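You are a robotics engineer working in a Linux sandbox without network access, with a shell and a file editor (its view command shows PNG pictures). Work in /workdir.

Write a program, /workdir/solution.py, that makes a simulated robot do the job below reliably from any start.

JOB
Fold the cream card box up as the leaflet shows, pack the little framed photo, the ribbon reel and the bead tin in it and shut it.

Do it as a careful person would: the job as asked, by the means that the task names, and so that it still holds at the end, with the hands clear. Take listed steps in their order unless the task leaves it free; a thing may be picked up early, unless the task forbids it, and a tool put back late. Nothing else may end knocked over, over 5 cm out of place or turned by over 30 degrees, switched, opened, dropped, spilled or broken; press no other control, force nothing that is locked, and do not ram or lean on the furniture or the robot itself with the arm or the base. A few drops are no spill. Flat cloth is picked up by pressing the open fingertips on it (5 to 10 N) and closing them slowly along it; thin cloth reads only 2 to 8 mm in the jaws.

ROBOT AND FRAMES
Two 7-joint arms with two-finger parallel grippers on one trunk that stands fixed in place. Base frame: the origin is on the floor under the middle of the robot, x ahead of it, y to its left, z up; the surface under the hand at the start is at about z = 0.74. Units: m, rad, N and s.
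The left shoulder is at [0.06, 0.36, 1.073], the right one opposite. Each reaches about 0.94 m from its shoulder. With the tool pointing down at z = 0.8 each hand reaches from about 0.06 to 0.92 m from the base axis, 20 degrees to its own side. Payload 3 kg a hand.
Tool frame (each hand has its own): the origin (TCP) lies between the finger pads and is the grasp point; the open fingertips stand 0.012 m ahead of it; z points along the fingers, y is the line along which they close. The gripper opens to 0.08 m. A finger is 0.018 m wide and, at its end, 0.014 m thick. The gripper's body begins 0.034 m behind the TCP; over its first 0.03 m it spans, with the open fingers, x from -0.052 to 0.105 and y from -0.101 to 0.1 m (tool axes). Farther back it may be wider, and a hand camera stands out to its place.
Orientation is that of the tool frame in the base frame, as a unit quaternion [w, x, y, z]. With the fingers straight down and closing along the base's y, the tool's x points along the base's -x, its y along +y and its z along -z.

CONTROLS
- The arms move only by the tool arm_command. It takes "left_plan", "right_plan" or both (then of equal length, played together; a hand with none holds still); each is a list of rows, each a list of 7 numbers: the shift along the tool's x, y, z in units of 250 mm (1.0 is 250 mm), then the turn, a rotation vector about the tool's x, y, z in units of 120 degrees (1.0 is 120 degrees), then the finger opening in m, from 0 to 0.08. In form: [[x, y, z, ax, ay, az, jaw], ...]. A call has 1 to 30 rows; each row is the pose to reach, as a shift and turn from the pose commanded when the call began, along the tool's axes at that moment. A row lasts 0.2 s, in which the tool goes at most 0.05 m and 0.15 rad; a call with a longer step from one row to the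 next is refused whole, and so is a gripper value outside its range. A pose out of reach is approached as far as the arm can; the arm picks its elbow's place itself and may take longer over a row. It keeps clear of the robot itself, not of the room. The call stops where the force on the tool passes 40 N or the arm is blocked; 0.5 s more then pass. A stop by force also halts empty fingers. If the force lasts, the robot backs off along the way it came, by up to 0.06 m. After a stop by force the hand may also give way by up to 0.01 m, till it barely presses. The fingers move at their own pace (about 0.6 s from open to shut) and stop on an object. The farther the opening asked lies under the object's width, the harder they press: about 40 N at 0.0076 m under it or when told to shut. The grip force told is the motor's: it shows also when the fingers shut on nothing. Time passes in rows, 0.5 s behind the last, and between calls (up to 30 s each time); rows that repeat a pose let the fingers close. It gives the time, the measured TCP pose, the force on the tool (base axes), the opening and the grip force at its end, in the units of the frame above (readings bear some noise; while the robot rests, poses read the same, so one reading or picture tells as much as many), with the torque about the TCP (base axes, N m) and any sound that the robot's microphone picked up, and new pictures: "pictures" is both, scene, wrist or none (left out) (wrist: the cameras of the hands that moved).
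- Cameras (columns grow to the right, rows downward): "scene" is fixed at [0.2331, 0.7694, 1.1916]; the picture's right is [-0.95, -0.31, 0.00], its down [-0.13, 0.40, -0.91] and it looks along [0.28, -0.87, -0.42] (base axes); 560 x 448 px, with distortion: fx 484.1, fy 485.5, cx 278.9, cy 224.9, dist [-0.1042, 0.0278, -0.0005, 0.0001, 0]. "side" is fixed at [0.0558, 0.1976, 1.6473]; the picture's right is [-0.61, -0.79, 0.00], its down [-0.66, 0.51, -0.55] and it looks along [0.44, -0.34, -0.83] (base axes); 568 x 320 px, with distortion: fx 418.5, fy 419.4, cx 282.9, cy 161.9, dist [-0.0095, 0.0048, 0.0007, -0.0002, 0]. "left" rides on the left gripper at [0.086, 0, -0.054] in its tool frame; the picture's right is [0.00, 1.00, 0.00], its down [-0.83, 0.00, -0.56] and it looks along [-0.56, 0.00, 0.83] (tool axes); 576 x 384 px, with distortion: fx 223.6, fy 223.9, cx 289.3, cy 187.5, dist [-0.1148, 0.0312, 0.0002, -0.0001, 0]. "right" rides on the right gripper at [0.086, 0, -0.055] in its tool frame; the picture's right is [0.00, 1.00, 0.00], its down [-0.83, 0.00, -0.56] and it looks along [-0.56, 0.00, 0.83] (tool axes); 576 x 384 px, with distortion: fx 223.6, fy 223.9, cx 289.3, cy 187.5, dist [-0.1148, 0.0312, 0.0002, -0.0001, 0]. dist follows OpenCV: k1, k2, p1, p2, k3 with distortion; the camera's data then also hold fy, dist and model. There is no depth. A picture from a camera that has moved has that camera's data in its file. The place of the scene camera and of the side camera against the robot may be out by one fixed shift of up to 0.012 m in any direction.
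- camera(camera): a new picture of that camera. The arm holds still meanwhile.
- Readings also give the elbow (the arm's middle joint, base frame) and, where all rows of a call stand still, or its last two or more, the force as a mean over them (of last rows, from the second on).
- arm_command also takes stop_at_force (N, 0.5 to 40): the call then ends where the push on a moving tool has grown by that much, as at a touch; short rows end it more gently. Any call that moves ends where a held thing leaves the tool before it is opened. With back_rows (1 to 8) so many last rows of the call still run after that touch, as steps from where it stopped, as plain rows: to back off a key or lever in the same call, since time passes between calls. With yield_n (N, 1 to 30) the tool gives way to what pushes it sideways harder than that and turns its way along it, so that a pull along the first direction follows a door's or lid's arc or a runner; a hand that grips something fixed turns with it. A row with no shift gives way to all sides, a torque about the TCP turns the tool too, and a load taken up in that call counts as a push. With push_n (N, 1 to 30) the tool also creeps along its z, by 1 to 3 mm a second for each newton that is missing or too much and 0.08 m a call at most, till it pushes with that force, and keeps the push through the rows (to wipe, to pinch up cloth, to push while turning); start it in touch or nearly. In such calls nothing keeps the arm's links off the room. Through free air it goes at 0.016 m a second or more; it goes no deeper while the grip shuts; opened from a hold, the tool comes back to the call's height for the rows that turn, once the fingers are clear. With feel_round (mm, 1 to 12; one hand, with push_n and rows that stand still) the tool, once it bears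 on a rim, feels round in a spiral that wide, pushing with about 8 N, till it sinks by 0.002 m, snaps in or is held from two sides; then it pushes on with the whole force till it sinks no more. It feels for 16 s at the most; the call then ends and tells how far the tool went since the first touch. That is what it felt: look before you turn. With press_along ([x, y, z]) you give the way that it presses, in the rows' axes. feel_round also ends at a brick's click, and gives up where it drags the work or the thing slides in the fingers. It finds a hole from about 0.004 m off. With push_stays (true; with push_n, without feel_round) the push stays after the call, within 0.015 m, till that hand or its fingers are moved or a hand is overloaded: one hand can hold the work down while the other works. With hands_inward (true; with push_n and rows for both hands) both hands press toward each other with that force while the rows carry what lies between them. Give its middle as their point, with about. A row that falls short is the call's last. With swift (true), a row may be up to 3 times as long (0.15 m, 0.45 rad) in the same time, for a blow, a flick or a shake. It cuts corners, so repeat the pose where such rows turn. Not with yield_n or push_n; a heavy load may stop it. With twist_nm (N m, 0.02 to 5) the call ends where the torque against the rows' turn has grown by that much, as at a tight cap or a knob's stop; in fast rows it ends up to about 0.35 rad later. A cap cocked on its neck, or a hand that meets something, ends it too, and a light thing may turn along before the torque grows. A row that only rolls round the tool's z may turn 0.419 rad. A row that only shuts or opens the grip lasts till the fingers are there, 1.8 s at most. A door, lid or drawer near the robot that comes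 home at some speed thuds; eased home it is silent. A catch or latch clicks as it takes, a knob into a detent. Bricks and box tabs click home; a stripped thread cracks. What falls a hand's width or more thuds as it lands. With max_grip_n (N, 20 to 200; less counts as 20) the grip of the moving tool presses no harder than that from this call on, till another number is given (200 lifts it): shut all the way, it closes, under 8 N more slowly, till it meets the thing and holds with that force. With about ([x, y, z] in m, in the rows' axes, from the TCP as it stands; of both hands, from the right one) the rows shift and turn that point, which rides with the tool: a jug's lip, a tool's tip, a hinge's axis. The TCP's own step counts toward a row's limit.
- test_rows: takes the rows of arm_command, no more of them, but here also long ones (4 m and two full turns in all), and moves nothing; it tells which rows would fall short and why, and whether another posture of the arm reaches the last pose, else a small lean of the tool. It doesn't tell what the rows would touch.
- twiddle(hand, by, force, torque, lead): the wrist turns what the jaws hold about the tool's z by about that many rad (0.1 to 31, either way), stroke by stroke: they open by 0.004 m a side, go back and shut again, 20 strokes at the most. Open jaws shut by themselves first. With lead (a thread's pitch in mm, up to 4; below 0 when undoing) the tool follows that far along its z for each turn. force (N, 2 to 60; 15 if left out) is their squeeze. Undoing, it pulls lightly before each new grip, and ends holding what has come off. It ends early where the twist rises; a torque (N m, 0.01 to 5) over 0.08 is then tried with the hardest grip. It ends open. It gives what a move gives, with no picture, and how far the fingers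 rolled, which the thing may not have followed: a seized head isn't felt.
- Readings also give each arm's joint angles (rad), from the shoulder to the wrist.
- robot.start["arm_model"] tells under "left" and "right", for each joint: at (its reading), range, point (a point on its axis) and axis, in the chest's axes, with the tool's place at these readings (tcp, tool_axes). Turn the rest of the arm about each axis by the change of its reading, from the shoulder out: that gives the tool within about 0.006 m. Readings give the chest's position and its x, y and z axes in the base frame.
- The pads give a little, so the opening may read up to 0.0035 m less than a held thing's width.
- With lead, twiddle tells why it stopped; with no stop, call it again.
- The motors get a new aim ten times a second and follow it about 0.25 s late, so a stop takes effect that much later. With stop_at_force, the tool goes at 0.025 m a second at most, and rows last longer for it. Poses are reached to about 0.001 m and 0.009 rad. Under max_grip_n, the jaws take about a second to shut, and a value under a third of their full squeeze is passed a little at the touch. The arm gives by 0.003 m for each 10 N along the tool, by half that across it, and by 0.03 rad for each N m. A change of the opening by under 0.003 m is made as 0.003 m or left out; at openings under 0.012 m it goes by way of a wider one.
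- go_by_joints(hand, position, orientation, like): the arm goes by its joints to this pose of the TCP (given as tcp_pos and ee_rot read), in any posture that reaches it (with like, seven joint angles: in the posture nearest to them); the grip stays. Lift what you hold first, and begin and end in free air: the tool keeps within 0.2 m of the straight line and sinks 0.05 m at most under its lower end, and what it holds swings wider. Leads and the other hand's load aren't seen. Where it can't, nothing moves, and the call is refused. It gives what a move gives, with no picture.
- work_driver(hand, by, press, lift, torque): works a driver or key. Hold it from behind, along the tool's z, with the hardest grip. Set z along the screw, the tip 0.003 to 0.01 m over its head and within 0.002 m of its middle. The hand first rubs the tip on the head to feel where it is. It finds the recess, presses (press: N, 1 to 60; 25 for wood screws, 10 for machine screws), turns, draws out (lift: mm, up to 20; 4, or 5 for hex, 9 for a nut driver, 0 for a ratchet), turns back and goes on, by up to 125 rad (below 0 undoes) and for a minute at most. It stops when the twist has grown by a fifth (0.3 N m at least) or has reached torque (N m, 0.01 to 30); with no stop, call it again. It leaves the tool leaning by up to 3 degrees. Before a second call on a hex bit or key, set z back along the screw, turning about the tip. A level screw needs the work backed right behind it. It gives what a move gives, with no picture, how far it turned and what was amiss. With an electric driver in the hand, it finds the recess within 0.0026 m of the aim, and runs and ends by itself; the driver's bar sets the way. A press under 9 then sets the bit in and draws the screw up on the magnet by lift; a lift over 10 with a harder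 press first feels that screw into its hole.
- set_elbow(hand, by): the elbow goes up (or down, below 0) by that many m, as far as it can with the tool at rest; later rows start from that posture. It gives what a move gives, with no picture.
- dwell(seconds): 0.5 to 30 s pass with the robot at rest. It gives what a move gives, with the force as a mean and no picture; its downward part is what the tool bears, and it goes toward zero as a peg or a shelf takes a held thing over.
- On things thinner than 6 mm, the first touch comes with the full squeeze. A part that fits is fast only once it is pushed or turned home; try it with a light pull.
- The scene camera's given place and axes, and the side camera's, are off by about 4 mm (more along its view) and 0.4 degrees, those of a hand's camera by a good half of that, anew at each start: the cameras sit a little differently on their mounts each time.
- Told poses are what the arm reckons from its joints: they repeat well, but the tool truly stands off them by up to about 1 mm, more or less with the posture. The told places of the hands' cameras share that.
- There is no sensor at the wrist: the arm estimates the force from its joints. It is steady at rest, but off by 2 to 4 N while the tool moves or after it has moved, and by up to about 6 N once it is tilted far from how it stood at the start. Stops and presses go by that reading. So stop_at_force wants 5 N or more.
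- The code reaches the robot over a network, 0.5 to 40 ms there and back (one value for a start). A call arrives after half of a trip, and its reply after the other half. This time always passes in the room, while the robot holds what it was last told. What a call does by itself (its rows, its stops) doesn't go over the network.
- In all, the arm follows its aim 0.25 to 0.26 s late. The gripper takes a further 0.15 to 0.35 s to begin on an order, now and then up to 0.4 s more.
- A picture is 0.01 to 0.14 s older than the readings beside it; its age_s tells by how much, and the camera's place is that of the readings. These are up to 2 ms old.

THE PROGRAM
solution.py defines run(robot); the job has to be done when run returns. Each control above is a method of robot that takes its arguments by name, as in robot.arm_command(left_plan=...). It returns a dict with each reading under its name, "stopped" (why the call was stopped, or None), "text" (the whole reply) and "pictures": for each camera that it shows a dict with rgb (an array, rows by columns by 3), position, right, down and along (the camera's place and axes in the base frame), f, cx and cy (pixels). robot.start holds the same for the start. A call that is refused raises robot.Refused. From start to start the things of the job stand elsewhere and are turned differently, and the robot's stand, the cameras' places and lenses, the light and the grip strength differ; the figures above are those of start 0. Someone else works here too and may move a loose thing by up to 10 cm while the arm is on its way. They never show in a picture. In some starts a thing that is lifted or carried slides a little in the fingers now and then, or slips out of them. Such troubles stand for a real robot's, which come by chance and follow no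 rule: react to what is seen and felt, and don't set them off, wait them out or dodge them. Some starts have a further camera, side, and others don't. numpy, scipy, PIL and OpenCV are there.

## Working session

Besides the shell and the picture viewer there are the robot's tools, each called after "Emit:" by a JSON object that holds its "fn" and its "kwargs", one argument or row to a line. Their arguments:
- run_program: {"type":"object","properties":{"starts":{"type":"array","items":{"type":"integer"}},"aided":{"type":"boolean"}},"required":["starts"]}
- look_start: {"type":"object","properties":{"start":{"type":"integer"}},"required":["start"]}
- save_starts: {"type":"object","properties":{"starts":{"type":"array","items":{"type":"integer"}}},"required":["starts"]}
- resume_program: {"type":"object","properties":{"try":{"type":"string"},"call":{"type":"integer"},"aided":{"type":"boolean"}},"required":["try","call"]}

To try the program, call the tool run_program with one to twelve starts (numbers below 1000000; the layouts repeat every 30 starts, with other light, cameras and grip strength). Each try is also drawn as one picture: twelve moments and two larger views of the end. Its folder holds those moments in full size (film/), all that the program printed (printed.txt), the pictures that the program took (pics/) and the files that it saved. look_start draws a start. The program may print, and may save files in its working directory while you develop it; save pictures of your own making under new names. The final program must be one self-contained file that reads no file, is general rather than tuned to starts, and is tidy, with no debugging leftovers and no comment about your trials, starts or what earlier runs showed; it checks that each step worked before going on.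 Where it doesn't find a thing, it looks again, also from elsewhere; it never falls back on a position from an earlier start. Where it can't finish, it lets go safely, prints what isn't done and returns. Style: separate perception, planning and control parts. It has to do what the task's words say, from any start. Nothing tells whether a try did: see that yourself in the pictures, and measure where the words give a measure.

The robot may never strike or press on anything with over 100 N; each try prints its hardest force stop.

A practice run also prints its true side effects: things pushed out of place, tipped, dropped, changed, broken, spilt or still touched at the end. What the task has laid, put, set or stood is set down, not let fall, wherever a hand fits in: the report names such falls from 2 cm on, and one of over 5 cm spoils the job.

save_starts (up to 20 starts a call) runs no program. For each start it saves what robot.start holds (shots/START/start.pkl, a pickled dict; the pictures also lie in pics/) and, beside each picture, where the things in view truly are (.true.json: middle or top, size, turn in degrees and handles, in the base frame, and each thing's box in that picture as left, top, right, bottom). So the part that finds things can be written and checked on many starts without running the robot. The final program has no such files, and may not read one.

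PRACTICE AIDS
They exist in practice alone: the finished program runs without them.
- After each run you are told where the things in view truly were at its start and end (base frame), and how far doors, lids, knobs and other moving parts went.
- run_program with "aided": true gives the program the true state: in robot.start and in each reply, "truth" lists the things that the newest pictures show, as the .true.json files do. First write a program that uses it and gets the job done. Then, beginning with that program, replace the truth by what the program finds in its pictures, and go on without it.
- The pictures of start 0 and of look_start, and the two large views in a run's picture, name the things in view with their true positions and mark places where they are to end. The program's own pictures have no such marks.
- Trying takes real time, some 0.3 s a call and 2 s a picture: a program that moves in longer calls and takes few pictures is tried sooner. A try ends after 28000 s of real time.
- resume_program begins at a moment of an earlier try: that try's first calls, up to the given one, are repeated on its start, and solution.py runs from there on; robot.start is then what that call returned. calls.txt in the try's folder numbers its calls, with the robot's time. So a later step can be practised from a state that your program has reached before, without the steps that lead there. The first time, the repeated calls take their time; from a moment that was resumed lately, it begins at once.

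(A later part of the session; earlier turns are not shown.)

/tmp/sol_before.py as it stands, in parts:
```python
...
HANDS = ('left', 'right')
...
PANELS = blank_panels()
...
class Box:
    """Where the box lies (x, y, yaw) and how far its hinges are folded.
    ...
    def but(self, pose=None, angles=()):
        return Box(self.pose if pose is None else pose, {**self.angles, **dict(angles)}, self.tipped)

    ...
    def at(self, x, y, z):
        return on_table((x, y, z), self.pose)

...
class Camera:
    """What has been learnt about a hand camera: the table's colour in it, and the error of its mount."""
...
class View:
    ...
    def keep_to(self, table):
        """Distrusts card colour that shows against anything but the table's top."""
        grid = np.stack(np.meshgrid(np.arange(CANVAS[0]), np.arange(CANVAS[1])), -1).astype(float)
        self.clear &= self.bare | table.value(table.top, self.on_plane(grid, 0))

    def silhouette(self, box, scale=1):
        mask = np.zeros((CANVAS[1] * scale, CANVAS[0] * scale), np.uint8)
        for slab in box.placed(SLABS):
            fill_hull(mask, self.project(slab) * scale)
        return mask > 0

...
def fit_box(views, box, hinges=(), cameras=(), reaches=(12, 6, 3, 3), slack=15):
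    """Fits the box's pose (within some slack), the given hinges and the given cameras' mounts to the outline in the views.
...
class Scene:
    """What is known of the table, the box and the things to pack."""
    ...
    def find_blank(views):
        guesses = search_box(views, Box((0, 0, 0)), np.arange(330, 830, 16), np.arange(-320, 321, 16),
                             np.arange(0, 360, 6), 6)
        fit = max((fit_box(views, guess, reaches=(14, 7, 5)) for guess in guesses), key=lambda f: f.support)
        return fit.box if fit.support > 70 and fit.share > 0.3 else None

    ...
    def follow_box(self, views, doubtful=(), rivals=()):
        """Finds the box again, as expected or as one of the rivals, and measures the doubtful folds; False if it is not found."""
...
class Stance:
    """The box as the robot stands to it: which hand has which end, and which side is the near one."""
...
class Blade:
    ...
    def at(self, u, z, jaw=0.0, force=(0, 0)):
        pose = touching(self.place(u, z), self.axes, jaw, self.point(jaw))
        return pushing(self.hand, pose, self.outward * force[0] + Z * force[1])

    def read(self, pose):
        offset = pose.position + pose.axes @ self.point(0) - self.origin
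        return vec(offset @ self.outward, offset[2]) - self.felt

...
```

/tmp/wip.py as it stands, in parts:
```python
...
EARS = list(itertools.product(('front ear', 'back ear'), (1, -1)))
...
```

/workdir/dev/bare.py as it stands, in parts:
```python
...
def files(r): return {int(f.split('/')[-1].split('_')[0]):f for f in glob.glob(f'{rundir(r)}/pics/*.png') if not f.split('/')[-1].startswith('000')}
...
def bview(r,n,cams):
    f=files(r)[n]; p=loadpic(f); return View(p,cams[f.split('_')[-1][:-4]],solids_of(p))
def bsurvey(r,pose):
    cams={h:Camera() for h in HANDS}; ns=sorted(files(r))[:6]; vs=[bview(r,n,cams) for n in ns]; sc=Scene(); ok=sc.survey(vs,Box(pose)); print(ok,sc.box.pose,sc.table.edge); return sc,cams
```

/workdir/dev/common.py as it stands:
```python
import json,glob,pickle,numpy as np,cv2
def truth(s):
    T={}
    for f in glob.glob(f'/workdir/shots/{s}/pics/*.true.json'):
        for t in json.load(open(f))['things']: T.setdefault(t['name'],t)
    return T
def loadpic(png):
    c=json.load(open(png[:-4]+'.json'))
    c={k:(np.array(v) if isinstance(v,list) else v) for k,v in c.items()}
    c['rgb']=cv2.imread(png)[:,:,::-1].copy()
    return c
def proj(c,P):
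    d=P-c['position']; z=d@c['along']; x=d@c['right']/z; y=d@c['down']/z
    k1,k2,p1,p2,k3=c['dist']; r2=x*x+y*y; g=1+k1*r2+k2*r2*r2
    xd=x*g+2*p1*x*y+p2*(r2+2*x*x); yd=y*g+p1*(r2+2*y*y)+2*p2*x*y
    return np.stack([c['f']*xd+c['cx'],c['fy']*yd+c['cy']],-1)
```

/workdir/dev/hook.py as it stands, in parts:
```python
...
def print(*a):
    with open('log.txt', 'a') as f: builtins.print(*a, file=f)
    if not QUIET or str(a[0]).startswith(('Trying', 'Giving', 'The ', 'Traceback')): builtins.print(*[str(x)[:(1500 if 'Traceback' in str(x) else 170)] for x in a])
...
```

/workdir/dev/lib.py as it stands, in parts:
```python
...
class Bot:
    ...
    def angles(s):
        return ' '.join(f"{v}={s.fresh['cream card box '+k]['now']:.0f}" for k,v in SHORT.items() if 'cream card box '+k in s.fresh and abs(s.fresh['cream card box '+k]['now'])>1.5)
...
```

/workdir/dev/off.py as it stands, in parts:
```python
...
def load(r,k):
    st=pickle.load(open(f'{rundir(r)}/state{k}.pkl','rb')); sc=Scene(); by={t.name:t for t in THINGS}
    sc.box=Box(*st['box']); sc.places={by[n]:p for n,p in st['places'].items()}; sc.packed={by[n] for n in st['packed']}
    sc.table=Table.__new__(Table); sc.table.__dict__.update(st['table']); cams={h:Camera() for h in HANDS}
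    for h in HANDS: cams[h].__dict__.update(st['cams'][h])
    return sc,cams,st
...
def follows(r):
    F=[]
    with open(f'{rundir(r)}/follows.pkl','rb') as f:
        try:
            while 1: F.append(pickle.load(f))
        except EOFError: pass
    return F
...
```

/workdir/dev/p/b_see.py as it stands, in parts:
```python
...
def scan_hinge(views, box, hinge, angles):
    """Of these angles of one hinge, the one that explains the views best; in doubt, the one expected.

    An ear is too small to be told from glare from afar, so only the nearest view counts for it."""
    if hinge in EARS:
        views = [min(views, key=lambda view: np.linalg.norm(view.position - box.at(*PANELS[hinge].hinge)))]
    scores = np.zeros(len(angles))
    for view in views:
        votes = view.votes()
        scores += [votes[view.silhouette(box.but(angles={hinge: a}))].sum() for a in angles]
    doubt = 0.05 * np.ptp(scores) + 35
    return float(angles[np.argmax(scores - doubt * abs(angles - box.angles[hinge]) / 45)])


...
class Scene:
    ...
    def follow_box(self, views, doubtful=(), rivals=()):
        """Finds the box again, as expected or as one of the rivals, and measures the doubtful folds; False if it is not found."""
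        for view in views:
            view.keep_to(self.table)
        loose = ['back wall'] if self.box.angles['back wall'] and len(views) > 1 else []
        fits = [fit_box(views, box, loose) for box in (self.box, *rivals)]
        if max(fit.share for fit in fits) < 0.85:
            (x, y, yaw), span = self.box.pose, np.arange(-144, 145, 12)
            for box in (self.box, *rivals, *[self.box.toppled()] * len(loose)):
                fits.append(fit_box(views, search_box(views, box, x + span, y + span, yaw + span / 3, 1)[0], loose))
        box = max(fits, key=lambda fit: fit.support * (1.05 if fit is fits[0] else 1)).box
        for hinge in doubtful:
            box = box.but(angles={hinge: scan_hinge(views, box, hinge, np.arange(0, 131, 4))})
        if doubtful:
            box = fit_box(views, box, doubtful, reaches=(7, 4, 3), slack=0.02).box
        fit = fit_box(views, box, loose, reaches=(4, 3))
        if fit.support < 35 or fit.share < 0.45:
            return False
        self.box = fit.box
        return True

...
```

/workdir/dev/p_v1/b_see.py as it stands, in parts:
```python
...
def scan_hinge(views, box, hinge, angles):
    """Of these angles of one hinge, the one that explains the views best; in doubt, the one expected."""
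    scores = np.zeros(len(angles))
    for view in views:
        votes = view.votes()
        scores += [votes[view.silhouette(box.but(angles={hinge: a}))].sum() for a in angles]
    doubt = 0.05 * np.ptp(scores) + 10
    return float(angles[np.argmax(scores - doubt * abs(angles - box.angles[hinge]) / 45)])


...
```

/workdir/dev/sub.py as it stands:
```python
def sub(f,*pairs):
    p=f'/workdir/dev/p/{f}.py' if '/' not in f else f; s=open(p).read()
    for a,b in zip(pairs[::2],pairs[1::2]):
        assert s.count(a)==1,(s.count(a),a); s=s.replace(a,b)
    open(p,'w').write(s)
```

```bash
cd /workdir; cat dev/p/e_job.py
```

```text
# ======================================================================================
# The job
# ======================================================================================

ATTEMPTS = 6
ROLL = ('front wall', 'wall top', 'inner wall')
UNLOCKED = ((0, 20, 20), (45, 28, 24), (52, 56, 49), (51, 34, 75))      # what a roll may spring back to

Step = namedtuple('Step', 'what action is_done hinges')


class Job:
    def __init__(self, robot):
        self.hands, self.scene = Hands(robot), Scene()
        self.doubtful, self.rivals, self.holder = [], [], None

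    @property
    def stance(self):
        return Stance(self.scene.box)

    def angle(self, hinge):
        return self.scene.box.angles[hinge]

    def expect(self, angles, besides=(), tipped=None):
        """Notes the folds that a move should leave; the next look measures them, but not those besides."""
        before = self.scene.box
        self.scene.box = Box(before.pose, {**before.angles, **angles, **dict(besides)}, before.tipped if tipped is None else tipped)
        self.doubtful, self.rivals = list(angles), [before]

    # ---------------------------------------------------------------- getting about

    def travel(self, hand, goal, height=None, then=()):
        """Up, across and down to a goal; the hand turns only well away from the other one.

        With a height the hand keeps to it exactly; otherwise it flies well above the box, into a
        posture that also suits the poses to be taken then."""
        hands, stance = self.hands, self.stance
        if hand == self.holder:
            self.holder = None
            hands.move(hand, [shifted(hands.aim[hand], Z * 18)], step=6)
        start, other, outward = hands.aim[hand], hands.aim[HANDS[hand == 'left']].position, stance.outward(hand)
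        level = TABLE_Z + (height or max(135, stance.height() + 70))
        rise, over = (shifted(pose, Z * max(0, level - pose.position[2])) for pose in (start, goal))
        turning = np.linalg.norm(turn_between(start.axes, goal.axes)) > 0.45
        apart = 240 if turning else 190 if abs((goal.position - start.position) @ stance.ex) > 80 else 0
        leave, arrive = (shifted(pose, outward * max(0, apart - (pose.position - other) @ outward) * (apart > 0))
                         for pose in (rise, over))
        rise, leave, arrive, over = (within_reach(hand, pose) for pose in (rise, leave, arrive, over))
        way = [pose for last, pose in ((start, rise), (rise, leave)) if np.linalg.norm(pose.position - last.position) > 4]
        if not height:
            hands.move(hand, way)
            hands.fly(hand, arrive, [over, goal, *then])
            way = []
        way += [arrive, over] + [shifted(goal, Z * z) for z in (48, 36, 24, 13, 4) if z < (over.position - goal.position)[2]]
        hands.move(hand, way + [goal], trim=True)

    def watch(self):
        """Takes both hands up to their ends of the box, the outer one first."""
        stance = self.stance
        for hand in sorted(HANDS, key=lambda h: (self.hands.aim[h].position - stance.watching(h).position) @ stance.outward(h)):
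            self.travel(hand, stance.watching(hand))

    def overlook(self, x, y=0.0):
        goals = {hand: Pose(vec(x, y + side * 215, TABLE_Z + 305), tool(-X, -10), OPEN) for hand, side in zip(HANDS, (1, -1))}
        for hand in HANDS[::1 if y > 0 else -1]:
            self.hands.fly(hand, goals[hand])
        self.hands.move_both({hand: [goal] for hand, goal in goals.items()}, trim=True)
        return self.views()

    def let_go(self):
        """Frees both hands from whatever they were at; one that holds the box down goes last."""
        busy = sorted(HANDS, key=lambda h: h == self.holder)
        self.holder = None
        for _ in range(2):
            busy = [hand for hand in busy if not self.attempt(f'free the {hand} hand', partial(self.free, hand))]

    def free(self, hand):
        """Sets down what the hand carries, opens it a little and lifts it."""
        hands = self.hands
        now = hands.measured(hand)
        hands.aim[hand] = now._replace(jaw=hands.aim[hand].jaw)
        height = now.position[2] - TABLE_Z
        if 35 < now.jaw < 60 and now.jaw > hands.aim[hand].jaw + 4:
            hands.feel(hand, shifted(hands.aim[hand], Z * (16 - height)), 6)
        if 2 < now.jaw < 60 and height < 200:
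            hands.grip(hand, now.jaw + 14)
        start = hands.aim[hand]
        if start.position[2] < TABLE_Z + 150:
            outward = self.stance.outward(hand) if self.scene.box else 0 * X
            way = [shifted(start, Z * 65), shifted(start, Z * (TABLE_Z + 215 - start.position[2]) + 40 * outward)]
            hands.move(hand, [within_reach(hand, pose) for pose in way], step=15)

    # ---------------------------------------------------------------- looking

    def views(self):
        return [self.hands.view(hand) for hand in HANDS]

    def survey(self):
        for x in (380, 480, 560, 420, 520):
            try:
                views = self.overlook(x)
                self.scene.box = Scene.find_blank(views)
                if self.scene.box is None:
                    continue
                views += self.overlook(self.scene.box.pose[0] + 40, self.scene.box.at(0, 64, 0)[1])
                self.watch()
                if self.scene.survey(views + self.views(), self.scene.box):
                    self.hands.wall = min(self.hands.wall, self.scene.table.right_end)
                    return
            except (Trouble, ValueError) as trouble:
                print(f'Looking for the box: {trouble}.')
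        raise Trouble('the flat box was not found')

    def inspect(self):
        """Looks at the box from both ends, and from higher up if it is not found."""
        self.watch()
        views = self.views()
        if not self.scene.follow_box(views, self.doubtful, self.rivals):
            views = self.overlook(self.scene.box.pose[0], self.scene.box.at(0, 64, 0)[1])
            if not self.scene.follow_box(views, self.doubtful, self.rivals):
                raise Trouble('the box was not found')
            self.watch()
        self.doubtful, self.rivals = [], []
        self.scene.follow_things(views)

    def confirm(self, hand):
        """A last look by the working hand, in case the box was moved meanwhile."""
        before = self.scene.box.pose
        if not self.scene.follow_box([self.hands.view(hand)]):
            raise Trouble('the box is not in sight')
        if np.linalg.norm((self.scene.box.pose - before) * (1, 1, 3)) > 9:
            raise Trouble('the box has been moved')

    def find(self, thing):
        """Looks for a thing from the usual places, then all along the table."""
        x = self.scene.box.pose[0]
        for spot in ((x, 0), (x, 130), (x, -130), (x - 110, 0), (x + 100, 0)):
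            if thing in self.scene.follow_things(self.overlook(*spot)):
                return self.watch()
        raise Trouble(f'the {thing.name} was not found')

    # ---------------------------------------------------------------- moving the things and the box

    def others(self, thing):
        return {t: pose for t, pose in self.scene.places.items() if t is not thing}

    def approach(self, thing):
        """Takes a close look at a thing; gives the hand that is then over it and its camera's bearing against the thing."""
        scene = self.scene
        for offset in (30, 10, 50, 30):
            if thing not in scene.places:
                self.find(thing)
            pose = scene.places.pop(thing)
            hand = nearer_hand(pose)
            turn = grasp_turn(scene.table, thing, pose, self.others(thing))
            axes = tool(vec(*heading(pose[2] + turn), 0))
            other = HANDS[hand == 'left']
            self.travel(other, self.stance.aside(other))
            self.travel(hand, within_reach(hand, Pose(on_table((0, 0), pose, 125) - axes[:, 0] * offset, axes, OPEN)))
            seen = find_thing([self.hands.view(hand)], thing, CARD * (thing in scene.packed))
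            if seen is not None:
                seen[2] = pose[2] if thing is REEL else pose[2] + wrap(seen[2] - pose[2], 180)
                scene.places[thing] = seen
                if np.linalg.norm((seen - pose) * (1, 1, 0.7)) < 15:
                    return hand, turn
        raise Trouble(f'the {thing.name} was not seen from close by')

    def pick(self, hand, thing, turn):
        """Grips a thing that the hand has approached."""
        pose = self.scene.places[thing]
        inside = thing in self.scene.packed and np.all(abs(self.scene.box.local(on_table((0, 0), pose))[:2]) < (SIDE_X, END_Y))
        grip = Pose(on_table((0, 0), pose, 16 + CARD * inside), tool(vec(*heading(pose[2] + turn), 0)),
                    min(OPEN, thing.width + (9 if inside else 22)))
        self.travel(hand, shifted(grip, Z * (50 if inside else 22)), 70)
        if self.hands.feel(hand, grip, 10):
            raise Trouble(f'the fingers do not get down beside the {thing.name}')
        if abs(self.hands.grip(hand, thing.width - 9) - thing.width) > 4:
            self.hands.grip(hand, grip.jaw)
            raise Trouble(f'the fingers missed the {thing.name}')
        del self.scene.places[thing]

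    def put(self, hand, thing, place, height):
        """Carries the held thing at this height of the tool, sets it down and lets go."""
        self.travel(hand, shifted(place, Z * 4), height)
        if self.hands.measured(hand).jaw < thing.width - 5:
            raise Trouble(f'the {thing.name} slipped out of the fingers')
        self.hands.move(hand, [place], step=2)
        self.hands.grip(hand, thing.width + 4)
        self.hands.move(hand, [shifted(self.hands.aim[hand], Z * z) for z in (10, 22, 80)])

    def set_aside(self, thing, room):
        hand, turn = self.approach(thing)
        spot = spare_place(self.scene.table, room, thing, self.scene.places[thing], self.others(thing))
        self.pick(hand, thing, turn)
        self.put(hand, thing, self.hands.aim[hand]._replace(position=on_table((0, 0), spot, 16.3)), 40)
        self.scene.places[thing] = spot

    def take_handle(self):
        stance = self.stance
        hand, grip = stance.handle(30)
        other = HANDS[hand == 'left']
        self.travel(other, stance.aside(other))
        self.travel(hand, stance.handle(30, 40)[1])
        self.hands.move(hand, [grip], step=12, trim=True)
        self.hands.grip(hand, 12)
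        if not 1 < self.hands.grip(hand, 0) < 14:
            raise Trouble('the fingers missed the wall of the box')
        return hand

    def drop_handle(self, hand):
        self.hands.grip(hand, 26)
        self.hands.move(hand, [self.stance.handle(26, 50)[1]], step=15)

    def slide_box(self, goal):
        hand, box = self.take_handle(), self.scene.box
        way = [box.but(pose) for pose in slide_path(box.pose, goal)]
        self.hands.move(hand, [Stance(b).handle(0)[1] for b in way], step=12, turn=3)
        self.scene.box = way[-1]
        self.drop_handle(hand)

    def make_room(self, folds):
        """Sets aside what lies in the way and, once it has a wall to take it by, slides the box to a good place."""
        scene, slides = self.scene, 0
        for _ in range(6 if folds else 0):
            loose = {thing: pose for thing, pose in scene.places.items() if thing not in scene.packed}
            goal = work_place(scene.table, scene.box, loose, folds)
            room = room_needed(scene.table, scene.box, goal)
            blocking = in_the_way(scene.table, room, loose)
            if blocking:
                self.set_aside(blocking[0], room)
            elif goal is not scene.box.pose and self.angle(('side', self.stance.near)) > 70 and slides < 2:
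                slides += 1
                self.slide_box(goal)
            else:
                return
            self.inspect()

    # ---------------------------------------------------------------- folding

    def hold_down(self, hand, x, y, camera_side, jaw, force):
        """Presses the card on the table with the open fingertips; the other hand then checks where it lies."""
        hands = self.hands
        contact = touching(self.scene.box.at(x, y, CARD), tool(camera_side), jaw)
        self.travel(hand, shifted(contact, Z * 6))
        idle, self.holder = hands.force(hand), hand
        hands.move(hand, [contact, pushing(hand, contact, -0.6 * force * Z)], step=3)
        felt = hands.force(hand) - idle
        hands.move(hand, [pushing(hand, hands.aim[hand], (felt - force * Z) * (0.7, 0.7, 0.85))] * 2, step=3)
        if hands.force(hand)[2] - idle[2] < 0.5 * force or abs(hands.measured(hand).position[2] - contact.position[2]) > 2.5:
            raise Trouble('the fingertips do not hold the card down')
        self.confirm(HANDS[hand == 'left'])

    def lift_edge(self, blade, then, flat=True):
        """Raises a panel: the finger feels the card's height, then bears on its cut edge and swings it up."""
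        hands, hand, length = self.hands, blade.hand, blade.length
        supported = (blade.origin[0] - self.scene.table.edge) / max(0.05, -blade.outward[0]) - 30
        probe, over = (min(length - 32, max(-35, supported)), 7) if flat else (-35, length + 8)
        self.travel(hand, blade.at(probe, 9), then=[blade.at(length + 8, 2), *then])
        hands.move(hand, [blade.at(probe, CARD / 2)], step=2)
        blade.felt[1] += blade.read(hands.measured(hand))[1] - CARD
        hands.move(hand, [blade.at(probe, over), blade.at(length + 4.5, over), blade.at(length + 4.5, 2)], step=12)
        height = 2.6 - blade.read(hands.measured(hand))[1]
        hands.move(hand, [blade.at(length + 4.5, height), blade.on_edge(0, 0, height), blade.on_edge(0, 6.6, height)], step=2)
        blade.felt[0] += np.clip(blade.read(hands.measured(hand))[0] - length + 1, -4, 4) * flat
        hands.move(hand, [blade.on_edge(0, 11, height)], step=2)
        given = np.clip(length - 1 - blade.read(hands.measured(hand))[0], 0, 3) * flat
        hands.move(hand, [blade.on_edge(a, np.interp(a, (20, 60), (11 + 2 * given, 7)), height) for a in (0, 3, *range(7, 71, 7))])

    def fold_over(self, blade, start, peak, force, spread=False):
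        """Bends a panel to a peak well past upright and holds it there, since it springs part of the way back."""
        hands, hand, length = self.hands, blade.hand, blade.length
        self.lift_edge(blade, [blade.on_face(peak)], flat=start < 3)
        hands.move(hand, [blade.at(18, length + 12), blade.at(length + 8, length)], step=15)
        way = [blade.on_face(a, np.interp(a, (120, peak), (4, force)) if force else 0, spread=spread)
               for a in np.linspace(20, peak, 15)]
        hands.move(hand, [blade.at(length + 8, 8)] + way + way[-1:] * 2)
        hands.wait(8)
        hands.move(hand, [blade.on_face(a, spread=spread) for a in np.linspace(peak, 48, 10)]
                   + [blade.at(length + 6, length - 8), blade.at(length + 6, length + 20)])

    def fold_side(self, hinge):
        stance, side = self.stance, hinge[1]
        end = 1 if side * stance.ex[1] * stance.ey[1] > 0.2 else -1
        hand, holder = (stance.back, stance.front)[::end]
        self.hold_down(holder, 0, -97 * end, -side * stance.ex, OPEN, 28)
        blade = Blade(hand, self.scene.box, (side * SIDE_X, 50 * end), side * X, SIDE_LENGTH, end * stance.ey)
        start = self.angle(hinge)
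        self.expect({hinge: 87}, {('front ear', side): -12, ('back ear', side): -12})
        self.fold_over(blade, start, 147, 12)

    def fold_ear(self, hinge):
        name, side = hinge
        end, stance = 1 if name == 'back ear' else -1, self.stance
        hand, holder = (stance.back, stance.front)[::end]
        self.hold_down(holder, 0, -150 if end > 0 else 200, -end * stance.ey, 60, 15)
        stance = self.stance
        self.expect({hinge: 92, ('side', side): 84})
        way = [ear_pose(stance, side, end, a) for a in np.linspace(0, 150, 15)]
        back = [ear_pose(stance, side, end, a)._replace(axes=way[-1].axes) for a in np.linspace(150, 55, 6)]
        back.append(shifted(back[-1], Z * 125))
        self.travel(hand, ear_pose(stance, side, end, 0, 21), then=way + back)
        self.hands.move(hand, [ear_pose(stance, side, end, 0, 12)] + way + way[-1:])
        self.hands.wait(8)
        self.hands.move(hand, back)

    def true_sides(self):
        """Pushes the side walls upright again, so that the front ears stand clear of the front crease's ends."""
        stance = self.stance
        self.hold_down(stance.back, 0, 200, stance.ey, 60, 15)
        for side in (1, -1):
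            blade = Blade(stance.front, self.scene.box, (side * SIDE_X, -35), side * X, SIDE_LENGTH, -stance.ey)
            self.expect({('side', side): 87}, dict.fromkeys(EARS, 92))
            self.travel(stance.front, blade.at(22, 30))
            self.hands.move(stance.front, [blade.at(u, 30) for u in (8, -3.3, -6.3, -6.3, -6.3, -6.3, -2, 14)] + [blade.at(14, 70)])

    def roll_front(self):
        """Raises the front wall, rolls the inner wall over the ears and presses its tabs home."""
        hands, stance = self.hands, self.stance
        hand, x = stance.front, 38 * stance.near
        self.hold_down(stance.back, -x, 97, -stance.homeward, OPEN, 27)
        stance = self.stance
        blade = Blade(hand, stance.box, (x, -END_Y), -Y, 95, stance.homeward)
        wall, roll = self.angle('front wall'), self.angle('wall top') + self.angle('inner wall')
        self.expect({'front wall': 89}, {'wall top': 85, 'inner wall': 95, ('side', 1): 89.5, ('side', -1): 89.5})
        self.rivals += [stance.box.but(angles=zip(ROLL, angles)) for angles in UNLOCKED]
        if roll < 12:
            lifter = Blade(hand, stance.box, (0, -125), -Y, 46.5, stance.homeward)
            self.lift_edge(lifter, [blade.at(104, 4), blade.at(-20, 10)])
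            hands.wait(5)
            blade.felt = lifter.felt
            hands.move(hand, [blade.at(70, 62), blade.at(104, 58)])
        else:
            self.travel(hand, blade.at(104, 58) if roll < 80 else righting_path(stance, blade, wall)[0])
        raising, rolling, tucking = roll_paths(blade)
        for way in (raising, rolling, tucking) if roll < 80 else (righting_path(stance, blade, wall), tucking[8:]):
            hands.move(hand, way, step=8, sliding=True)
        hands.move(hand, pinch_path(stance, blade), sliding=True)
        if not 6 < hands.measured(hand).jaw < 12.5:
            raise Trouble('the inner wall did not come upright')
        hands.grip(hand, 13)
        if hands.clicks < 2:
            self.press_roll(blade, 13, (20, 28, 33, 35, 35), steering=True)
        if hands.clicks:
            self.press_roll(blade, 22, (22, 29, 32, 32))
        hands.move(hand, [backing_pose(stance, blade, 8, z, 0, 24) for z in (12, 12, 12, 70)], step=15, sliding=True)

    def press_roll(self, blade, jaw, forces, steering=False):
        """The palm's edge presses the roll down, harder and harder; steering, the inner finger keeps the tabs over their slots."""
        hands, hand, stance = self.hands, blade.hand, self.stance
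        astride = backing_pose(stance, blade, jaw / 2 - 3, 12, 0, jaw, lean=12)
        hands.move(hand, [astride] * 3, step=3, turn=4, sliding=True)
        idle = hands.force(hand)
        hands.move(hand, [shifted(astride, -6 * Z)], step=2)
        if steering:
            hands.move(hand, [pushing(hand, rocked(stance, hands.aim[hand], 7), -3 * stance.ey)], step=1.5, sliding=True)
        for force in forces:
            lack = force - np.linalg.norm(hands.force(hand) - idle)
            hands.move(hand, [pushing(hand, hands.aim[hand], -0.7 * lack * Z)] * 4, step=2, sliding=True)
        hands.move(hand, [astride], step=3, sliding=True)

    def crease_back(self):
        """Folds the back wall by tipping the tray up onto it, which leaves the lid flat on the table."""
        hands, stance = self.hands, self.stance
        self.hold_down(stance.back, 0, 245, stance.ey, 60, 25)
        stance, start = self.stance, self.angle('back wall')
        self.travel(stance.front, tipping_pose(stance, start, gap=12))
        self.expect({'back wall': 43}, tipped=True)
        hands.move(stance.front, [tipping_pose(stance, start, gap=2), tipping_pose(stance, start, 11)], step=3)
        hands.move(stance.front, [tipping_pose(stance, a, 11) for a in np.linspace(start, 86, 30)])
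        hands.wait(8)
        hands.move(stance.front, [tipping_pose(stance, a, np.interp(a, (50, 86), (3, 11))) for a in np.linspace(86, 50, 12)]
                   + [tipping_pose(stance, 48, gap=8), tipping_pose(stance, 45, gap=25)])

    def hold_lid(self):
        stance = self.stance
        self.travel(stance.back, stance.above(stance.back, 370, 200))
        self.hold_down(stance.front, 0, 136, -stance.ey, 60, 27)

    def fold_wing(self, hinge):
        self.hold_lid()
        stance, side, start = self.stance, hinge[1], self.angle(hinge)
        self.expect({hinge: 94})
        blade = Blade(stance.back, stance.box, (side * WING_X, 239), side * X, WING_LENGTH, stance.ey, 10)
        self.fold_over(blade, start, 156, 7)

    def fold_flap(self):
        self.hold_lid()
        stance, start = self.stance, self.angle('flap')
        self.expect({'flap': 62})
        blade = Blade(stance.back, stance.box, (40 * stance.near, FLAP_Y), Y, FLAP_LENGTH, stance.homeward)
        self.fold_over(blade, start, 104, 0, spread=True)

    def set_tray_down(self):
        hand, box = self.take_handle(), self.scene.box
        self.expect({'back wall': 40}, tipped=False)
        self.hands.move(hand, [Stance(box.but(angles={'back wall': a})).handle(0)[1]
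                               for a in np.linspace(box.angles['back wall'], 0, 14)])
        self.drop_handle(hand)

    # ---------------------------------------------------------------- packing and shutting

    def is_packed(self, thing):
        """Whether the thing was last seen on the box's floor, clear of the walls and of where flap and wings come down."""
        if thing not in self.scene.places:
            return False
        x, y, _ = self.scene.box.local(on_table(footprint(thing), self.scene.places[thing])).T
        return abs(x).max() < 76 and y.min() > -62 and y.max() < 72

    def pack(self, things):
        """Packs the first of these things that is not in the box."""
        thing = next((thing for thing in things if not self.is_packed(thing)), things[-1])
        if thing not in self.scene.places:
            self.find(thing)
        if self.is_packed(thing):
            return
        hand, turn = self.approach(thing)
        if self.is_packed(thing):
            return
        stance = self.stance
        self.pick(hand, thing, turn)
        over_lid = stance.box.local(self.hands.aim[hand].position)[1] > END_Y
        self.scene.packed.add(thing)
        self.put(hand, thing, Pose(stance.box.at(*thing.seat, 19), tool(stance.outward(hand)), thing.width - 9),
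                 stance.height() + 30 if over_lid else 72)

    def bring_lid_over(self, wall, lid):
        """One hand backs the front wall; the other raises the back wall and the lid and then spans their corner."""
        hands, stance = self.hands, self.stance
        front, back = stance.front, stance.back
        self.travel(front, stance.poking(front, -90, 38, 35))
        hands.move(front, [stance.poking(front, -END_Y - 2, 38, 35)], step=6, trim=True)
        along = np.interp(wall + lid, (60, 85), (130, 95))
        behind = lid_pose(stance, wall, lid, along + 2, gap=14)
        self.travel(back, shifted(behind, 25 * stance.ey))
        way = [behind] + [lid_pose(stance, a, lid, along) for a in np.linspace(wall, 88, 10)]
        way += [lid_pose(stance, 88, max(a, lid), min(along, r), jaw) for a, r, jaw in ((10, 128, 20), (20, 120, 50), (30, 105, OPEN))]
        hands.move(back, way)
        hands.move(back, [lid_pose(stance, 86, 40, 88, OPEN), spanning_pose(stance, 43, 7.5)], step=15)
        hands.move(back, [spanning_pose(stance, a) for a in (42, 38)], step=5)
        hands.move(front, [stance.poking(front, -120, 40, 35), stance.poking(front, -120, 95, 30)], step=20)

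    def shut(self):
        """One hand lowers the lid while the other keeps the flap bent in, till it is well down behind the front roll."""
        hands, stance = self.hands, self.stance
        front, back = stance.front, stance.back
        wall, lid = self.angle('back wall'), self.angle('lid')
        ajar = 180 - wall - lid
        self.travel(back, stance.aside(back))
        self.expect({'back wall': 88, 'lid': 92})
        if ajar > 50:
            self.bring_lid_over(wall, lid)
        else:
            self.travel(front, stance.poking(front, -130, 95, 30))
            self.travel(back, spanning_pose(stance, ajar + 5, 7.5 + 0.7 * (90 - wall)))
        start = np.clip(ajar, 13, 22)
        hands.move(back, [spanning_pose(stance, a) for a in np.linspace(np.clip(ajar, 13, 38), start, 3)], step=5)
        hands.move(front, [flap_pose(stance, start, 55, gap=10)], step=20)
        hands.move(front, [flap_pose(stance, start, a, n) for a, n in ((60, 0), (75, 1), (85, 2), (93, 3), (99, 4))], step=4)
        lowering = np.linspace(start, 7, 8)
        hands.move_both({front: [flap_pose(stance, a, 99, 4) for a in lowering], back: [spanning_pose(stance, a) for a in lowering]})
        hands.move(front, [stance.poking(front, -95, 66, 25), stance.poking(front, -170, 90, 25)], step=20)
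        hands.move(back, [spanning_pose(stance, a) for a in (3, 0, -2)], turn=3)
        hands.wait(8)
        self.scene.box.angles['flap'] = 89
        hands.move(back, [shifted(hands.aim[back], stance.ey * y + Z * z) for y, z in ((5, 3), (12, 50))], step=5)

    # ---------------------------------------------------------------- the order of work

    def steps(self):
        def folding(what, action, least, *hinges):
            return Step(what, action, lambda: all(self.angle(hinge) > least for hinge in hinges), hinges)

        def packing(things):
            return Step(f'pack the {things[-1].name}', partial(self.pack, things), lambda: all(map(self.is_packed, things)), ())

        def pair(name, action, least):
            return [folding(f'fold the {which} {name}', partial(action, (name, side)), least, (name, side))
                    for which, side in (('near', self.stance.near), ('far', -self.stance.near))]

        return [
            *pair('side', self.fold_side, 76), *pair('back ear', self.fold_ear, 45), *pair('front ear', self.fold_ear, 45),
            folding('true the sides', self.true_sides, 80, ('side', 1), ('side', -1)),
            Step('roll and lock the front wall', self.roll_front, lambda: self.angle('front wall') > 78 and self.hands.clicks,
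                 ('front wall',)),
            folding('fold the back wall', self.crease_back, 28, 'back wall'),
            *pair('wing', self.fold_wing, 86), folding('fold the flap', self.fold_flap, 45, 'flap'),
            Step('set the tray down', self.set_tray_down, lambda: not self.scene.box.tipped, ()),
            *(packing(THINGS[:count]) for count in (1, 2, 3)),
            Step('shut the lid', self.shut, lambda: self.angle('back wall') + self.angle('lid') > 172, ())]

    @staticmethod
    def attempt(what, *actions):
        """Runs the actions in turn, and tells whether they all went through."""
        try:
            for action in actions:
                action()
        except (Trouble, ValueError) as trouble:
            print(f'Trying to {what}: {trouble}.')
            return False
        return True

    def carry_out(self, step, later):
        folds = [s.hinges for s in (step, *later) if s.hinges and step.hinges]
        for _ in range(ATTEMPTS):
            if not self.attempt(step.what, partial(self.make_room, folds), step.action):
                self.scene.box, *self.rivals = *self.rivals, self.scene.box
                self.let_go()
            if not self.attempt('look at the box', self.inspect):
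                self.let_go()
                self.inspect()
            if step.is_done():
                return
        raise Trouble(f'could not {step.what}')

    def run(self):
        remaining = ['fold the box', 'pack it', 'shut it']
        try:
            self.survey()
            steps = self.steps()
            for k, step in enumerate(steps):
                remaining = [later.what for later in steps[k:]]
                self.carry_out(step, steps[k + 1:])
            print('The box is folded, packed and shut.')
        except Exception as trouble:
            print(f'Giving up: {trouble}. Not done: {", ".join(remaining)}.')
            self.let_go()


def run(robot):
    Job(robot).run()
```

```bash
cd /workdir; cat dev/bare.py; cat dev/off.py; nproc
```

```text
# offline views for runs without the hook: own fingers are masked from the camera's pose
exec(open('/workdir/dev/off.py').read())
def files(r): return {int(f.split('/')[-1].split('_')[0]):f for f in glob.glob(f'{rundir(r)}/pics/*.png') if not f.split('/')[-1].startswith('000')}
def solids_of(p):
    ax=np.array([p['right'],p['down'],p['along']]).T; T=ax@np.array([[0,1,0],[-.83,0,-.56],[-.56,0,.83]]); pos=p['position']*1000-T@vec(86,0,-54.5)
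    finger=[(40+y,z) for y,z in ((-2,14),(15,14),(-2,-14),(6,-40),(34,-34))]
    S=[[(x,s*y,z) for x in (-12,12) for y,z in finger] for s in (1,-1)]+[list(itertools.product((-33,33),(-110,110),(-33,-60)))]
    return [np.array(s)@T.T+pos for s in S]
def bview(r,n,cams):
    f=files(r)[n]; p=loadpic(f); return View(p,cams[f.split('_')[-1][:-4]],solids_of(p))
def bsurvey(r,pose):
    cams={h:Camera() for h in HANDS}; ns=sorted(files(r))[:6]; vs=[bview(r,n,cams) for n in ns]; sc=Scene(); ok=sc.survey(vs,Box(pose)); print(ok,sc.box.pose,sc.table.edge); return sc,cams
import sys,pickle,glob,json; sys.path.insert(0,'/workdir/dev')
from common import loadpic
exec(''.join(open(f'/workdir/dev/p/{n}.py').read() for n in 'a_model b_see c_plan d_ctrl e_job'.split()))
np.set_printoptions(precision=1,suppress=True,linewidth=200)
def rundir(r): return f'/workdir/runs/{r}'
def load(r,k):
    st=pickle.load(open(f'{rundir(r)}/state{k}.pkl','rb')); sc=Scene(); by={t.name:t for t in THINGS}
    sc.box=Box(*st['box']); sc.places={by[n]:p for n,p in st['places'].items()}; sc.packed={by[n] for n in st['packed']}
    sc.table=Table.__new__(Table); sc.table.__dict__.update(st['table']); cams={h:Camera() for h in HANDS}
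    for h in HANDS: cams[h].__dict__.update(st['cams'][h])
    return sc,cams,st
def view(r,n,cams):
    """n: call number; needs the hook's masks.pkl"""
    M=[]
    with open(f'{rundir(r)}/masks.pkl','rb') as f:
        try:
            while 1: M.append(pickle.load(f))
        except EOFError: pass
    i=[m[0] for m in M].index(n); _,h,solids,balls=M[i]
    files=[f for f in sorted(glob.glob(f'{rundir(r)}/pics/*.png'),key=lambda f:int(f.split('/')[-1].split('_')[0]))]
    return View(loadpic(files[len(files)-len(M)+i]),cams[h],solids,balls)
def draw(v,box=None,card=False):
    im=(np.dstack([v.card*200]*3)*np.where(v.clear[...,None],1,(1,.5,.5)) if card else v.rgb*np.where(v.seen[...,None],1,.5)).clip(0,255).astype(np.uint8).copy()
    if box is not None:
        for slab in box.placed(SLABS): cv2.polylines(im,[np.round(v.project(slab[1::2])*16).astype(np.int32)],True,(0,255,255),1,cv2.LINE_AA,4)
    return im[20:-20,20:-20,::-1]
def marked(v,box):
    im=draw(v,box,True).copy(); m=match_outline(v,box,3); e=outline_errors(v,box,m)
    for t,x in zip(m.target,e): cv2.circle(im,(int(t[0]-20),int(t[1]-20)),2,(0,255,0) if abs(x)<1.3 else (0,0,255),-1)
    return np.hstack([draw(v),im])
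def show(r,k,ns,ang={},pose=None,hinges=()):
    sc,cams,st=load(r,k); vs=[view(r,n,cams) for n in ns]
    for v in vs: v.keep_to(sc.table)
    box=sc.box.but(pose,ang); f=fit_box(vs,box,hinges); print(r,ns,f.box.pose,f.support,round(f.share,2),{h:round(f.box.angles[h]) for h in hinges},[(lambda g:(g.support,round(g.share,2),g.box.pose))(fit_box([v],box)) for v in vs])
    return np.vstack([marked(v,f.box) for v in vs])
def save(*ims): cv2.imwrite('/workdir/out/a.png',np.vstack(ims))
def follows(r):
    F=[]
    with open(f'{rundir(r)}/follows.pkl','rb') as f:
        try:
            while 1: F.append(pickle.load(f))
        except EOFError: pass
    return F
def replay(r,n,pic=True):
    f=[f for f in follows(r) if f['n']==n][-1]; sc,cams,st=load(r,max(f['k'],1)); vs=[view(r,m,cams) for m in range(n-f['count']+1,n+1)]
    sc.box=Box(*f['box']); ok=sc.follow_box(vs,f['doubtful'],[Box(*x) for x in f['rivals']])
    print(r,n,ok,sc.box.pose,{h:round(sc.box.angles[h]) for h in f['doubtful']},[(lambda g:(g.support,round(g.share,2)))(fit_box([v],sc.box,reaches=())) for v in vs])
    return np.vstack([marked(v,sc.box) for v in vs])
def shots(r):
    M=[]
    with open(f'{rundir(r)}/masks.pkl','rb') as f:
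        try:
            while 1: M.append(pickle.load(f)[0])
        except EOFError: pass
    return M
def resurvey(r):
    sc,cams,st=load(r,1); ns=[n for n in shots(r) if n<=st['call']+2][-6:]
    for c in cams.values(): c.error[:]=0
    vs=[view(r,n,cams) for n in ns]; f=fit_box(vs,sc.box,cameras=list(cams.values()),reaches=(10,6,4,3))
    return f,cams,[round(fit_box([v],f.box,reaches=()).share,2) for v in vs]
2
```

```bash
cd /workdir; cat > /tmp/ev2.py <<'EOF'
exec(open('/workdir/dev/bare.py').read())
import sys
MODE=[0,0]
def scan_hinge(views, box, hinge, angles):
    if hinge in EARS and MODE[0]:
        views = [min(views, key=lambda view: np.linalg.norm(view.position - box.at(*PANELS[hinge].hinge)))]
    scores = np.zeros(len(angles))
    for view in views:
        votes = view.votes()
        if MODE[1] and hinge in EARS: votes=cv2.erode(votes,np.ones((MODE[1],)*2,np.uint8))
        scores += [votes[view.silhouette(box.but(angles={hinge: a}))].sum() for a in angles]
    doubt = 0.05 * np.ptp(scores) + 35
    return float(angles[np.argmax(scores - doubt * abs(angles - box.angles[hinge]) / 45)])
modes=[(0,0),(1,0),(0,3),(1,3),(0,5),(1,5)]
for r in sorted(glob.glob('runs/089_*')+glob.glob('runs/09[59]_*'))[int(sys.argv[1])::2]:
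    r=r[5:]; F=follows(r)
    for i,f in enumerate(F):
        ears=[h for h in f['doubtful'] if h in EARS]
        if not ears or f['count']<2: continue
        sc,cams,st=load(r,f['k']); res=[]
        prev=[g for g in F[:i] if g['count']==2][-1]
        for g in (f,prev):
            box=Box(*f['box']); box.pose=Box(*g['after']).pose
            vs=[view(r,m,cams) for m in (g['n']-1,g['n'])]
            for v in vs: v.keep_to(sc.table)
            row=[]
            for m in modes:
                MODE[:]=m; row.append(int(scan_hinge(vs,box,ears[0],np.arange(0,131,4))))
            res.append(row)
        print(r,f['k'],ears[0],res[0],res[1],flush=True)
EOF
(timeout 560 python3 /tmp/ev2.py 0 > /tmp/ev2_0.txt 2>&1 &) ; timeout 560 python3 /tmp/ev2.py 1 > /tmp/ev2_1.txt 2>&1; sleep 15; cat /tmp/ev2_?.txt | wc -l
python3 - <<'EOF'
import re,numpy as np
rows=[]
for l in open('/tmp/ev2_0.txt').readlines()+open('/tmp/ev2_1.txt').readlines():
    m=re.findall(r'\[([^\]]*)\]',l)
    if len(m)==2: rows.append((l.strip(),eval(m[0]),eval(m[1])))
A=np.array([r[1] for r in rows]);B=np.array([r[2] for r in rows])
print('folded lowest',np.sort(A,0)[:6].T.tolist())
print('unfolded highest',np.sort(B,0)[-8:].T.tolist())
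for r in rows:
    if min(r[1])<50 or max(r[2])>16: print(r[0])
EOF
```

```text
137
folded lowest [[92, 92, 92, 92, 92, 92], [92, 92, 92, 92, 92, 92], [92, 92, 92, 92, 92, 92], [92, 92, 92, 92, 92, 92], [92, 92, 92, 92, 92, 92], [92, 92, 92, 92, 92, 92]]
unfolded highest [[0, 92, 92, 92, 92, 92, 92, 92], [0, 92, 92, 92, 92, 92, 92, 92], [4, 92, 92, 92, 92, 92, 92, 92], [4, 92, 92, 92, 92, 92, 92, 92], [4, 92, 92, 92, 92, 92, 92, 92], [8, 92, 92, 92, 92, 92, 92, 92]]
099_start83 3 ('back ear', 1) [92, 92, 92, 92, 92, 92] [92, 92, 92, 92, 92, 92]
099_start83 5 ('front ear', 1) [92, 92, 92, 92, 92, 92] [92, 92, 92, 92, 92, 92]
099_start86 3 ('back ear', 1) [92, 92, 92, 92, 92, 92] [92, 92, 92, 92, 92, 92]
099_start86 5 ('front ear', 1) [92, 92, 92, 92, 92, 92] [92, 92, 92, 92, 92, 92]
095_start74 6 ('front ear', -1) [92, 92, 92, 92, 92, 92] [92, 92, 92, 92, 92, 92]
099_start85 3 ('back ear', 1) [92, 92, 92, 92, 92, 92] [92, 92, 92, 92, 92, 92]
099_start85 5 ('front ear', 1) [92, 92, 92, 92, 92, 92] [92, 92, 92, 92, 92, 92]
```

```bash
cd /workdir; cat > /tmp/ev3.py <<'EOF'
exec(open('/workdir/dev/bare.py').read())
import sys
_scan=scan_hinge
def scan_hinge(views, box, hinge, angles):
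    a=_scan(views,box,hinge,angles); print('   scan',hinge,round(box.angles[hinge]),'->',a); return a
for r in ('095_start61','095_start66','095_start74','095_start76','099_start79'):
    F=follows(r)
    for i,f in enumerate(F):
        ears=[h for h in f['doubtful'] if h in EARS]
        if not ears or f['count']<2 or f['k']!=6: continue
        sc,cams,st=load(r,f['k']); sc.box=Box(*f['box'])
        vs=[view(r,m,cams) for m in (f['n']-1,f['n'])]
        for v in vs: v.keep_to(sc.table)
        riv=[Box(*x) for x in f['rivals']]
        print(r,f['k'],[(lambda g:(g.support,round(g.share,2)))(fit_box(vs,b)) for b in (sc.box,*riv)])
        sc.follow_box(vs,f['doubtful'],riv); print('  ',round(sc.box.angles[ears[0]]))
EOF
python3 /tmp/ev3.py; ls runs | grep 101; cat runs/101_start1000/printed.txt | head -30; ls runs/101_start1000/pics | head -80 | tr '\n' ' '
```

```text
095_start61 6 [(178, 0.7), (194, 0.71)]
   scan ('front ear', -1) -12 -> 32.0
   scan ('side', -1) 83 -> 80.0
   36
095_start66 6 [(234, 0.74), (265, 0.79)]
   scan ('front ear', -1) -12 -> 32.0
   scan ('side', -1) 81 -> 80.0
   36
095_start74 6 [(175, 0.74), (197, 0.78)]
   scan ('front ear', -1) -12 -> 32.0
   scan ('side', -1) 83 -> 84.0
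   43
095_start74 6 [(168, 0.7), (220, 0.91)]
   scan ('front ear', -1) 59 -> 60.0
   scan ('side', -1) 81 -> 80.0
   67
095_start76 6 [(289, 0.86), (307, 0.88)]
   scan ('front ear', -1) -12 -> 36.0
   scan ('side', -1) 81 -> 80.0
   36
099_start79 6 [(273, 0.8), (288, 0.81)]
   scan ('front ear', 1) -12 -> 36.0
   scan ('side', 1) 82 -> 80.0
   46
099_start101
101_start1000
101_start1001
101_start1003
101_start1007
101_start1012
101_start1015
101_start1020
101_start1023
101_start1024
101_start1027
101_start1033
101_start1034
Giving up: could not fold the near front ear. Not done: fold the near front ear, fold the far front ear, true the sides, roll and lock the front wall, fold the back wall, fold the near wing, fold the far wing, fold the flap, set the tray down, pack the little framed photo, pack the ribbon reel, pack the bead tin, shut the lid.
000_left.json 000_left.png 000_right.json 000_right.png 000_scene.json 000_scene.png 000_side.json 000_side.png 006_left.json 006_left.png 007_right.json 007_right.png 012_left.json 012_left.png 013_right.json 013_right.png 019_left.json 019_left.png 020_right.json 020_right.png 028_right.json 028_right.png 053_left.json 053_left.png 054_right.json 054_right.png 074_left.json 074_left.png 075_right.json 075_right.png 081_left.json 081_left.png 105_left.json 105_left.png 106_right.json 106_right.png 112_right.json 112_right.png 127_left.json 127_left.png 128_right.json 128_right.png 134_right.json 134_right.png 149_left.json 149_left.png 150_right.json 150_right.png 156_left.json 156_left.png 170_left.json 170_left.png 171_right.json 171_right.png 177_left.json 177_left.png 192_left.json 192_left.png 193_right.json 193_right.png 198_left.json 198_left.png 213_left.json 213_left.png 214_right.json 214_right.png 219_left.json 219_left.png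 233_left.json 233_left.png 234_right.json 234_right.png 240_left.json 240_left.png 254_left.json 254_left.png 255_right.json 255_right.png 260_left.json 260_left.png 
```

```bash
cd /workdir; python3 - <<'EOF'
exec(open('/workdir/dev/sub.py').read())
sub('b_see','''    """Of these angles of one hinge, the one that explains the views best; in doubt, the one expected.

    An ear is too small to be told from glare from afar, so only the nearest view counts for it."""
    if hinge in EARS:
        views = [min(views, key=lambda view: np.linalg.norm(view.position - box.at(*PANELS[hinge].hinge)))]
''','''    """Of these angles of one hinge, the one that explains the views best; in doubt, the one expected."""
''','def scan_hinge(views, box, hinge, angles):','def scan_hinge(views, box, hinge, angles, expected):',
'abs(angles - box.angles[hinge]) / 45','abs(angles - expected) / 45',
'scan_hinge(views, box, hinge, np.arange(0, 131, 4))','scan_hinge(views, box, hinge, np.arange(0, 131, 4), self.box.angles[hinge])')
EOF
cat > /tmp/ev4.py <<'EOF'
exec(open('/workdir/dev/bare.py').read())
import sys
_scan=scan_hinge
OLD=[0]; DIFF=[0]
def scan_hinge(views, box, hinge, angles, expected):
    if abs(expected-box.angles[hinge])>7: DIFF[0]=1
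    return _scan(views,box,hinge,angles,box.angles[hinge] if OLD[0] else expected)
for r in sorted(glob.glob('runs/089_*')+glob.glob('runs/09[59]_*'))[int(sys.argv[1])::2]:
    r=r[5:]
    for f in follows(r):
        if not f['doubtful'] or f['count']<2: continue
        sc,cams,st=load(r,max(1,f['k'])); 
        vs=[view(r,m,cams) for m in (f['n']-1,f['n'])]
        res=[]; DIFF[0]=0
        for OLD[0] in (0,1):
            sc.box=Box(*f['box']); exp={h:round(sc.box.angles[h]) for h in f['doubtful']}
            sc.follow_box(vs,f['doubtful'],[Box(*x) for x in f['rivals']]); res.append([round(sc.box.angles[h]) for h in f['doubtful']])
            if not DIFF[0]: break
        if DIFF[0]: print(r,f['k'],f['n'],exp,'new',res[0],'old',res[1],flush=True)
print('done')
EOF
(python3 /tmp/ev4.py 0 > /tmp/ev4_0.txt 2>&1 &) ; timeout 570 python3 /tmp/ev4.py 1 > /tmp/ev4_1.txt 2>&1; sleep 5; cat /tmp/ev4_?.txt
```

```text
095_start62 1 41 {('side', 1): 87} new [9] old [8]
095_start62 1 67 {('side', 1): 87} new [9] old [9]
095_start70 1 41 {('side', 1): 87} new [7] old [7]
095_start61 6 182 {('front ear', -1): 92, ('side', -1): 84} new [90, 80] old [71, 80]
095_start63 8 233 {'front wall': 0} new [89] old [89]
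095_start66 6 178 {('front ear', -1): 92, ('side', -1): 84} new [90, 80] old [66, 80]
095_start69 8 247 {'front wall': 89} new [52] old [52]
095_start74 6 202 {('front ear', -1): 92, ('side', -1): 84} new [91, 81] old [59, 81]
```

```bash
cd /workdir; cat > /tmp/ev5.py <<'EOF'
exec(open('/workdir/dev/bare.py').read())
r='101_start1000'
cams={h:Camera() for h in HANDS}; ns=sorted(files(r))[:6]; vs=[bview(r,n,cams) for n in ns]
box=Scene.find_blank(vs[:2]); sc,cams=bsurvey(r,box.pose)
near=Stance(sc.box).near; print(near)
ang={}
for s in (1,-1): ang[('side',s)]=84; ang[('back ear',s)]=92; ang[('front ear',s)]=-12
for ns in ((170,171),(192,193),(213,214),(233,234)):
    vs=[bview(r,n,cams) for n in ns]
    if ns[0]==170:
        sc.box=sc.box.but(angles=ang); print(sc.follow_box([bview(r,n,cams) for n in (149,150)]),sc.box.pose)
    before=sc.box.but(angles=ang); sc.box=before.but(angles={('front ear',near):92})
    print(ns,sc.follow_box(vs,[('front ear',near),('side',near)],[before]),sc.box.pose,sc.box.angles['front ear',near],sc.box.angles['side',near])
EOF
python3 /tmp/ev5.py; pgrep -f ev4.py; cat /tmp/ev4_?.txt
```

```text
True [599.3  47.9 193.8] 384.0
1
True [508.9  58.6 181.4]
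(170, 171) True [509.1  58.5 181.3] 33.6050599444096 82.66121452698331
(192, 193) True [508.4  58.1 181.2] 34.47249757720874 82.26777418155598
(213, 214) True [508.5  57.8 181.3] 34.0366065933048 82.09653018137747
(233, 234) True [508.3  58.2 181.3] 35.01302780079263 81.42709764567834
13888
095_start62 1 41 {('side', 1): 87} new [9] old [8]
095_start62 1 67 {('side', 1): 87} new [9] old [9]
095_start70 1 41 {('side', 1): 87} new [7] old [7]
095_start76 6 159 {('front ear', -1): 92, ('side', -1): 84} new [93, 81] old [75, 81]
095_start61 6 182 {('front ear', -1): 92, ('side', -1): 84} new [90, 80] old [71, 80]
095_start63 8 233 {'front wall': 0} new [89] old [89]
095_start66 6 178 {('front ear', -1): 92, ('side', -1): 84} new [90, 80] old [66, 80]
095_start69 8 247 {'front wall': 89} new [52] old [52]
095_start74 6 202 {('front ear', -1): 92, ('side', -1): 84} new [91, 81] old [59, 81]
```

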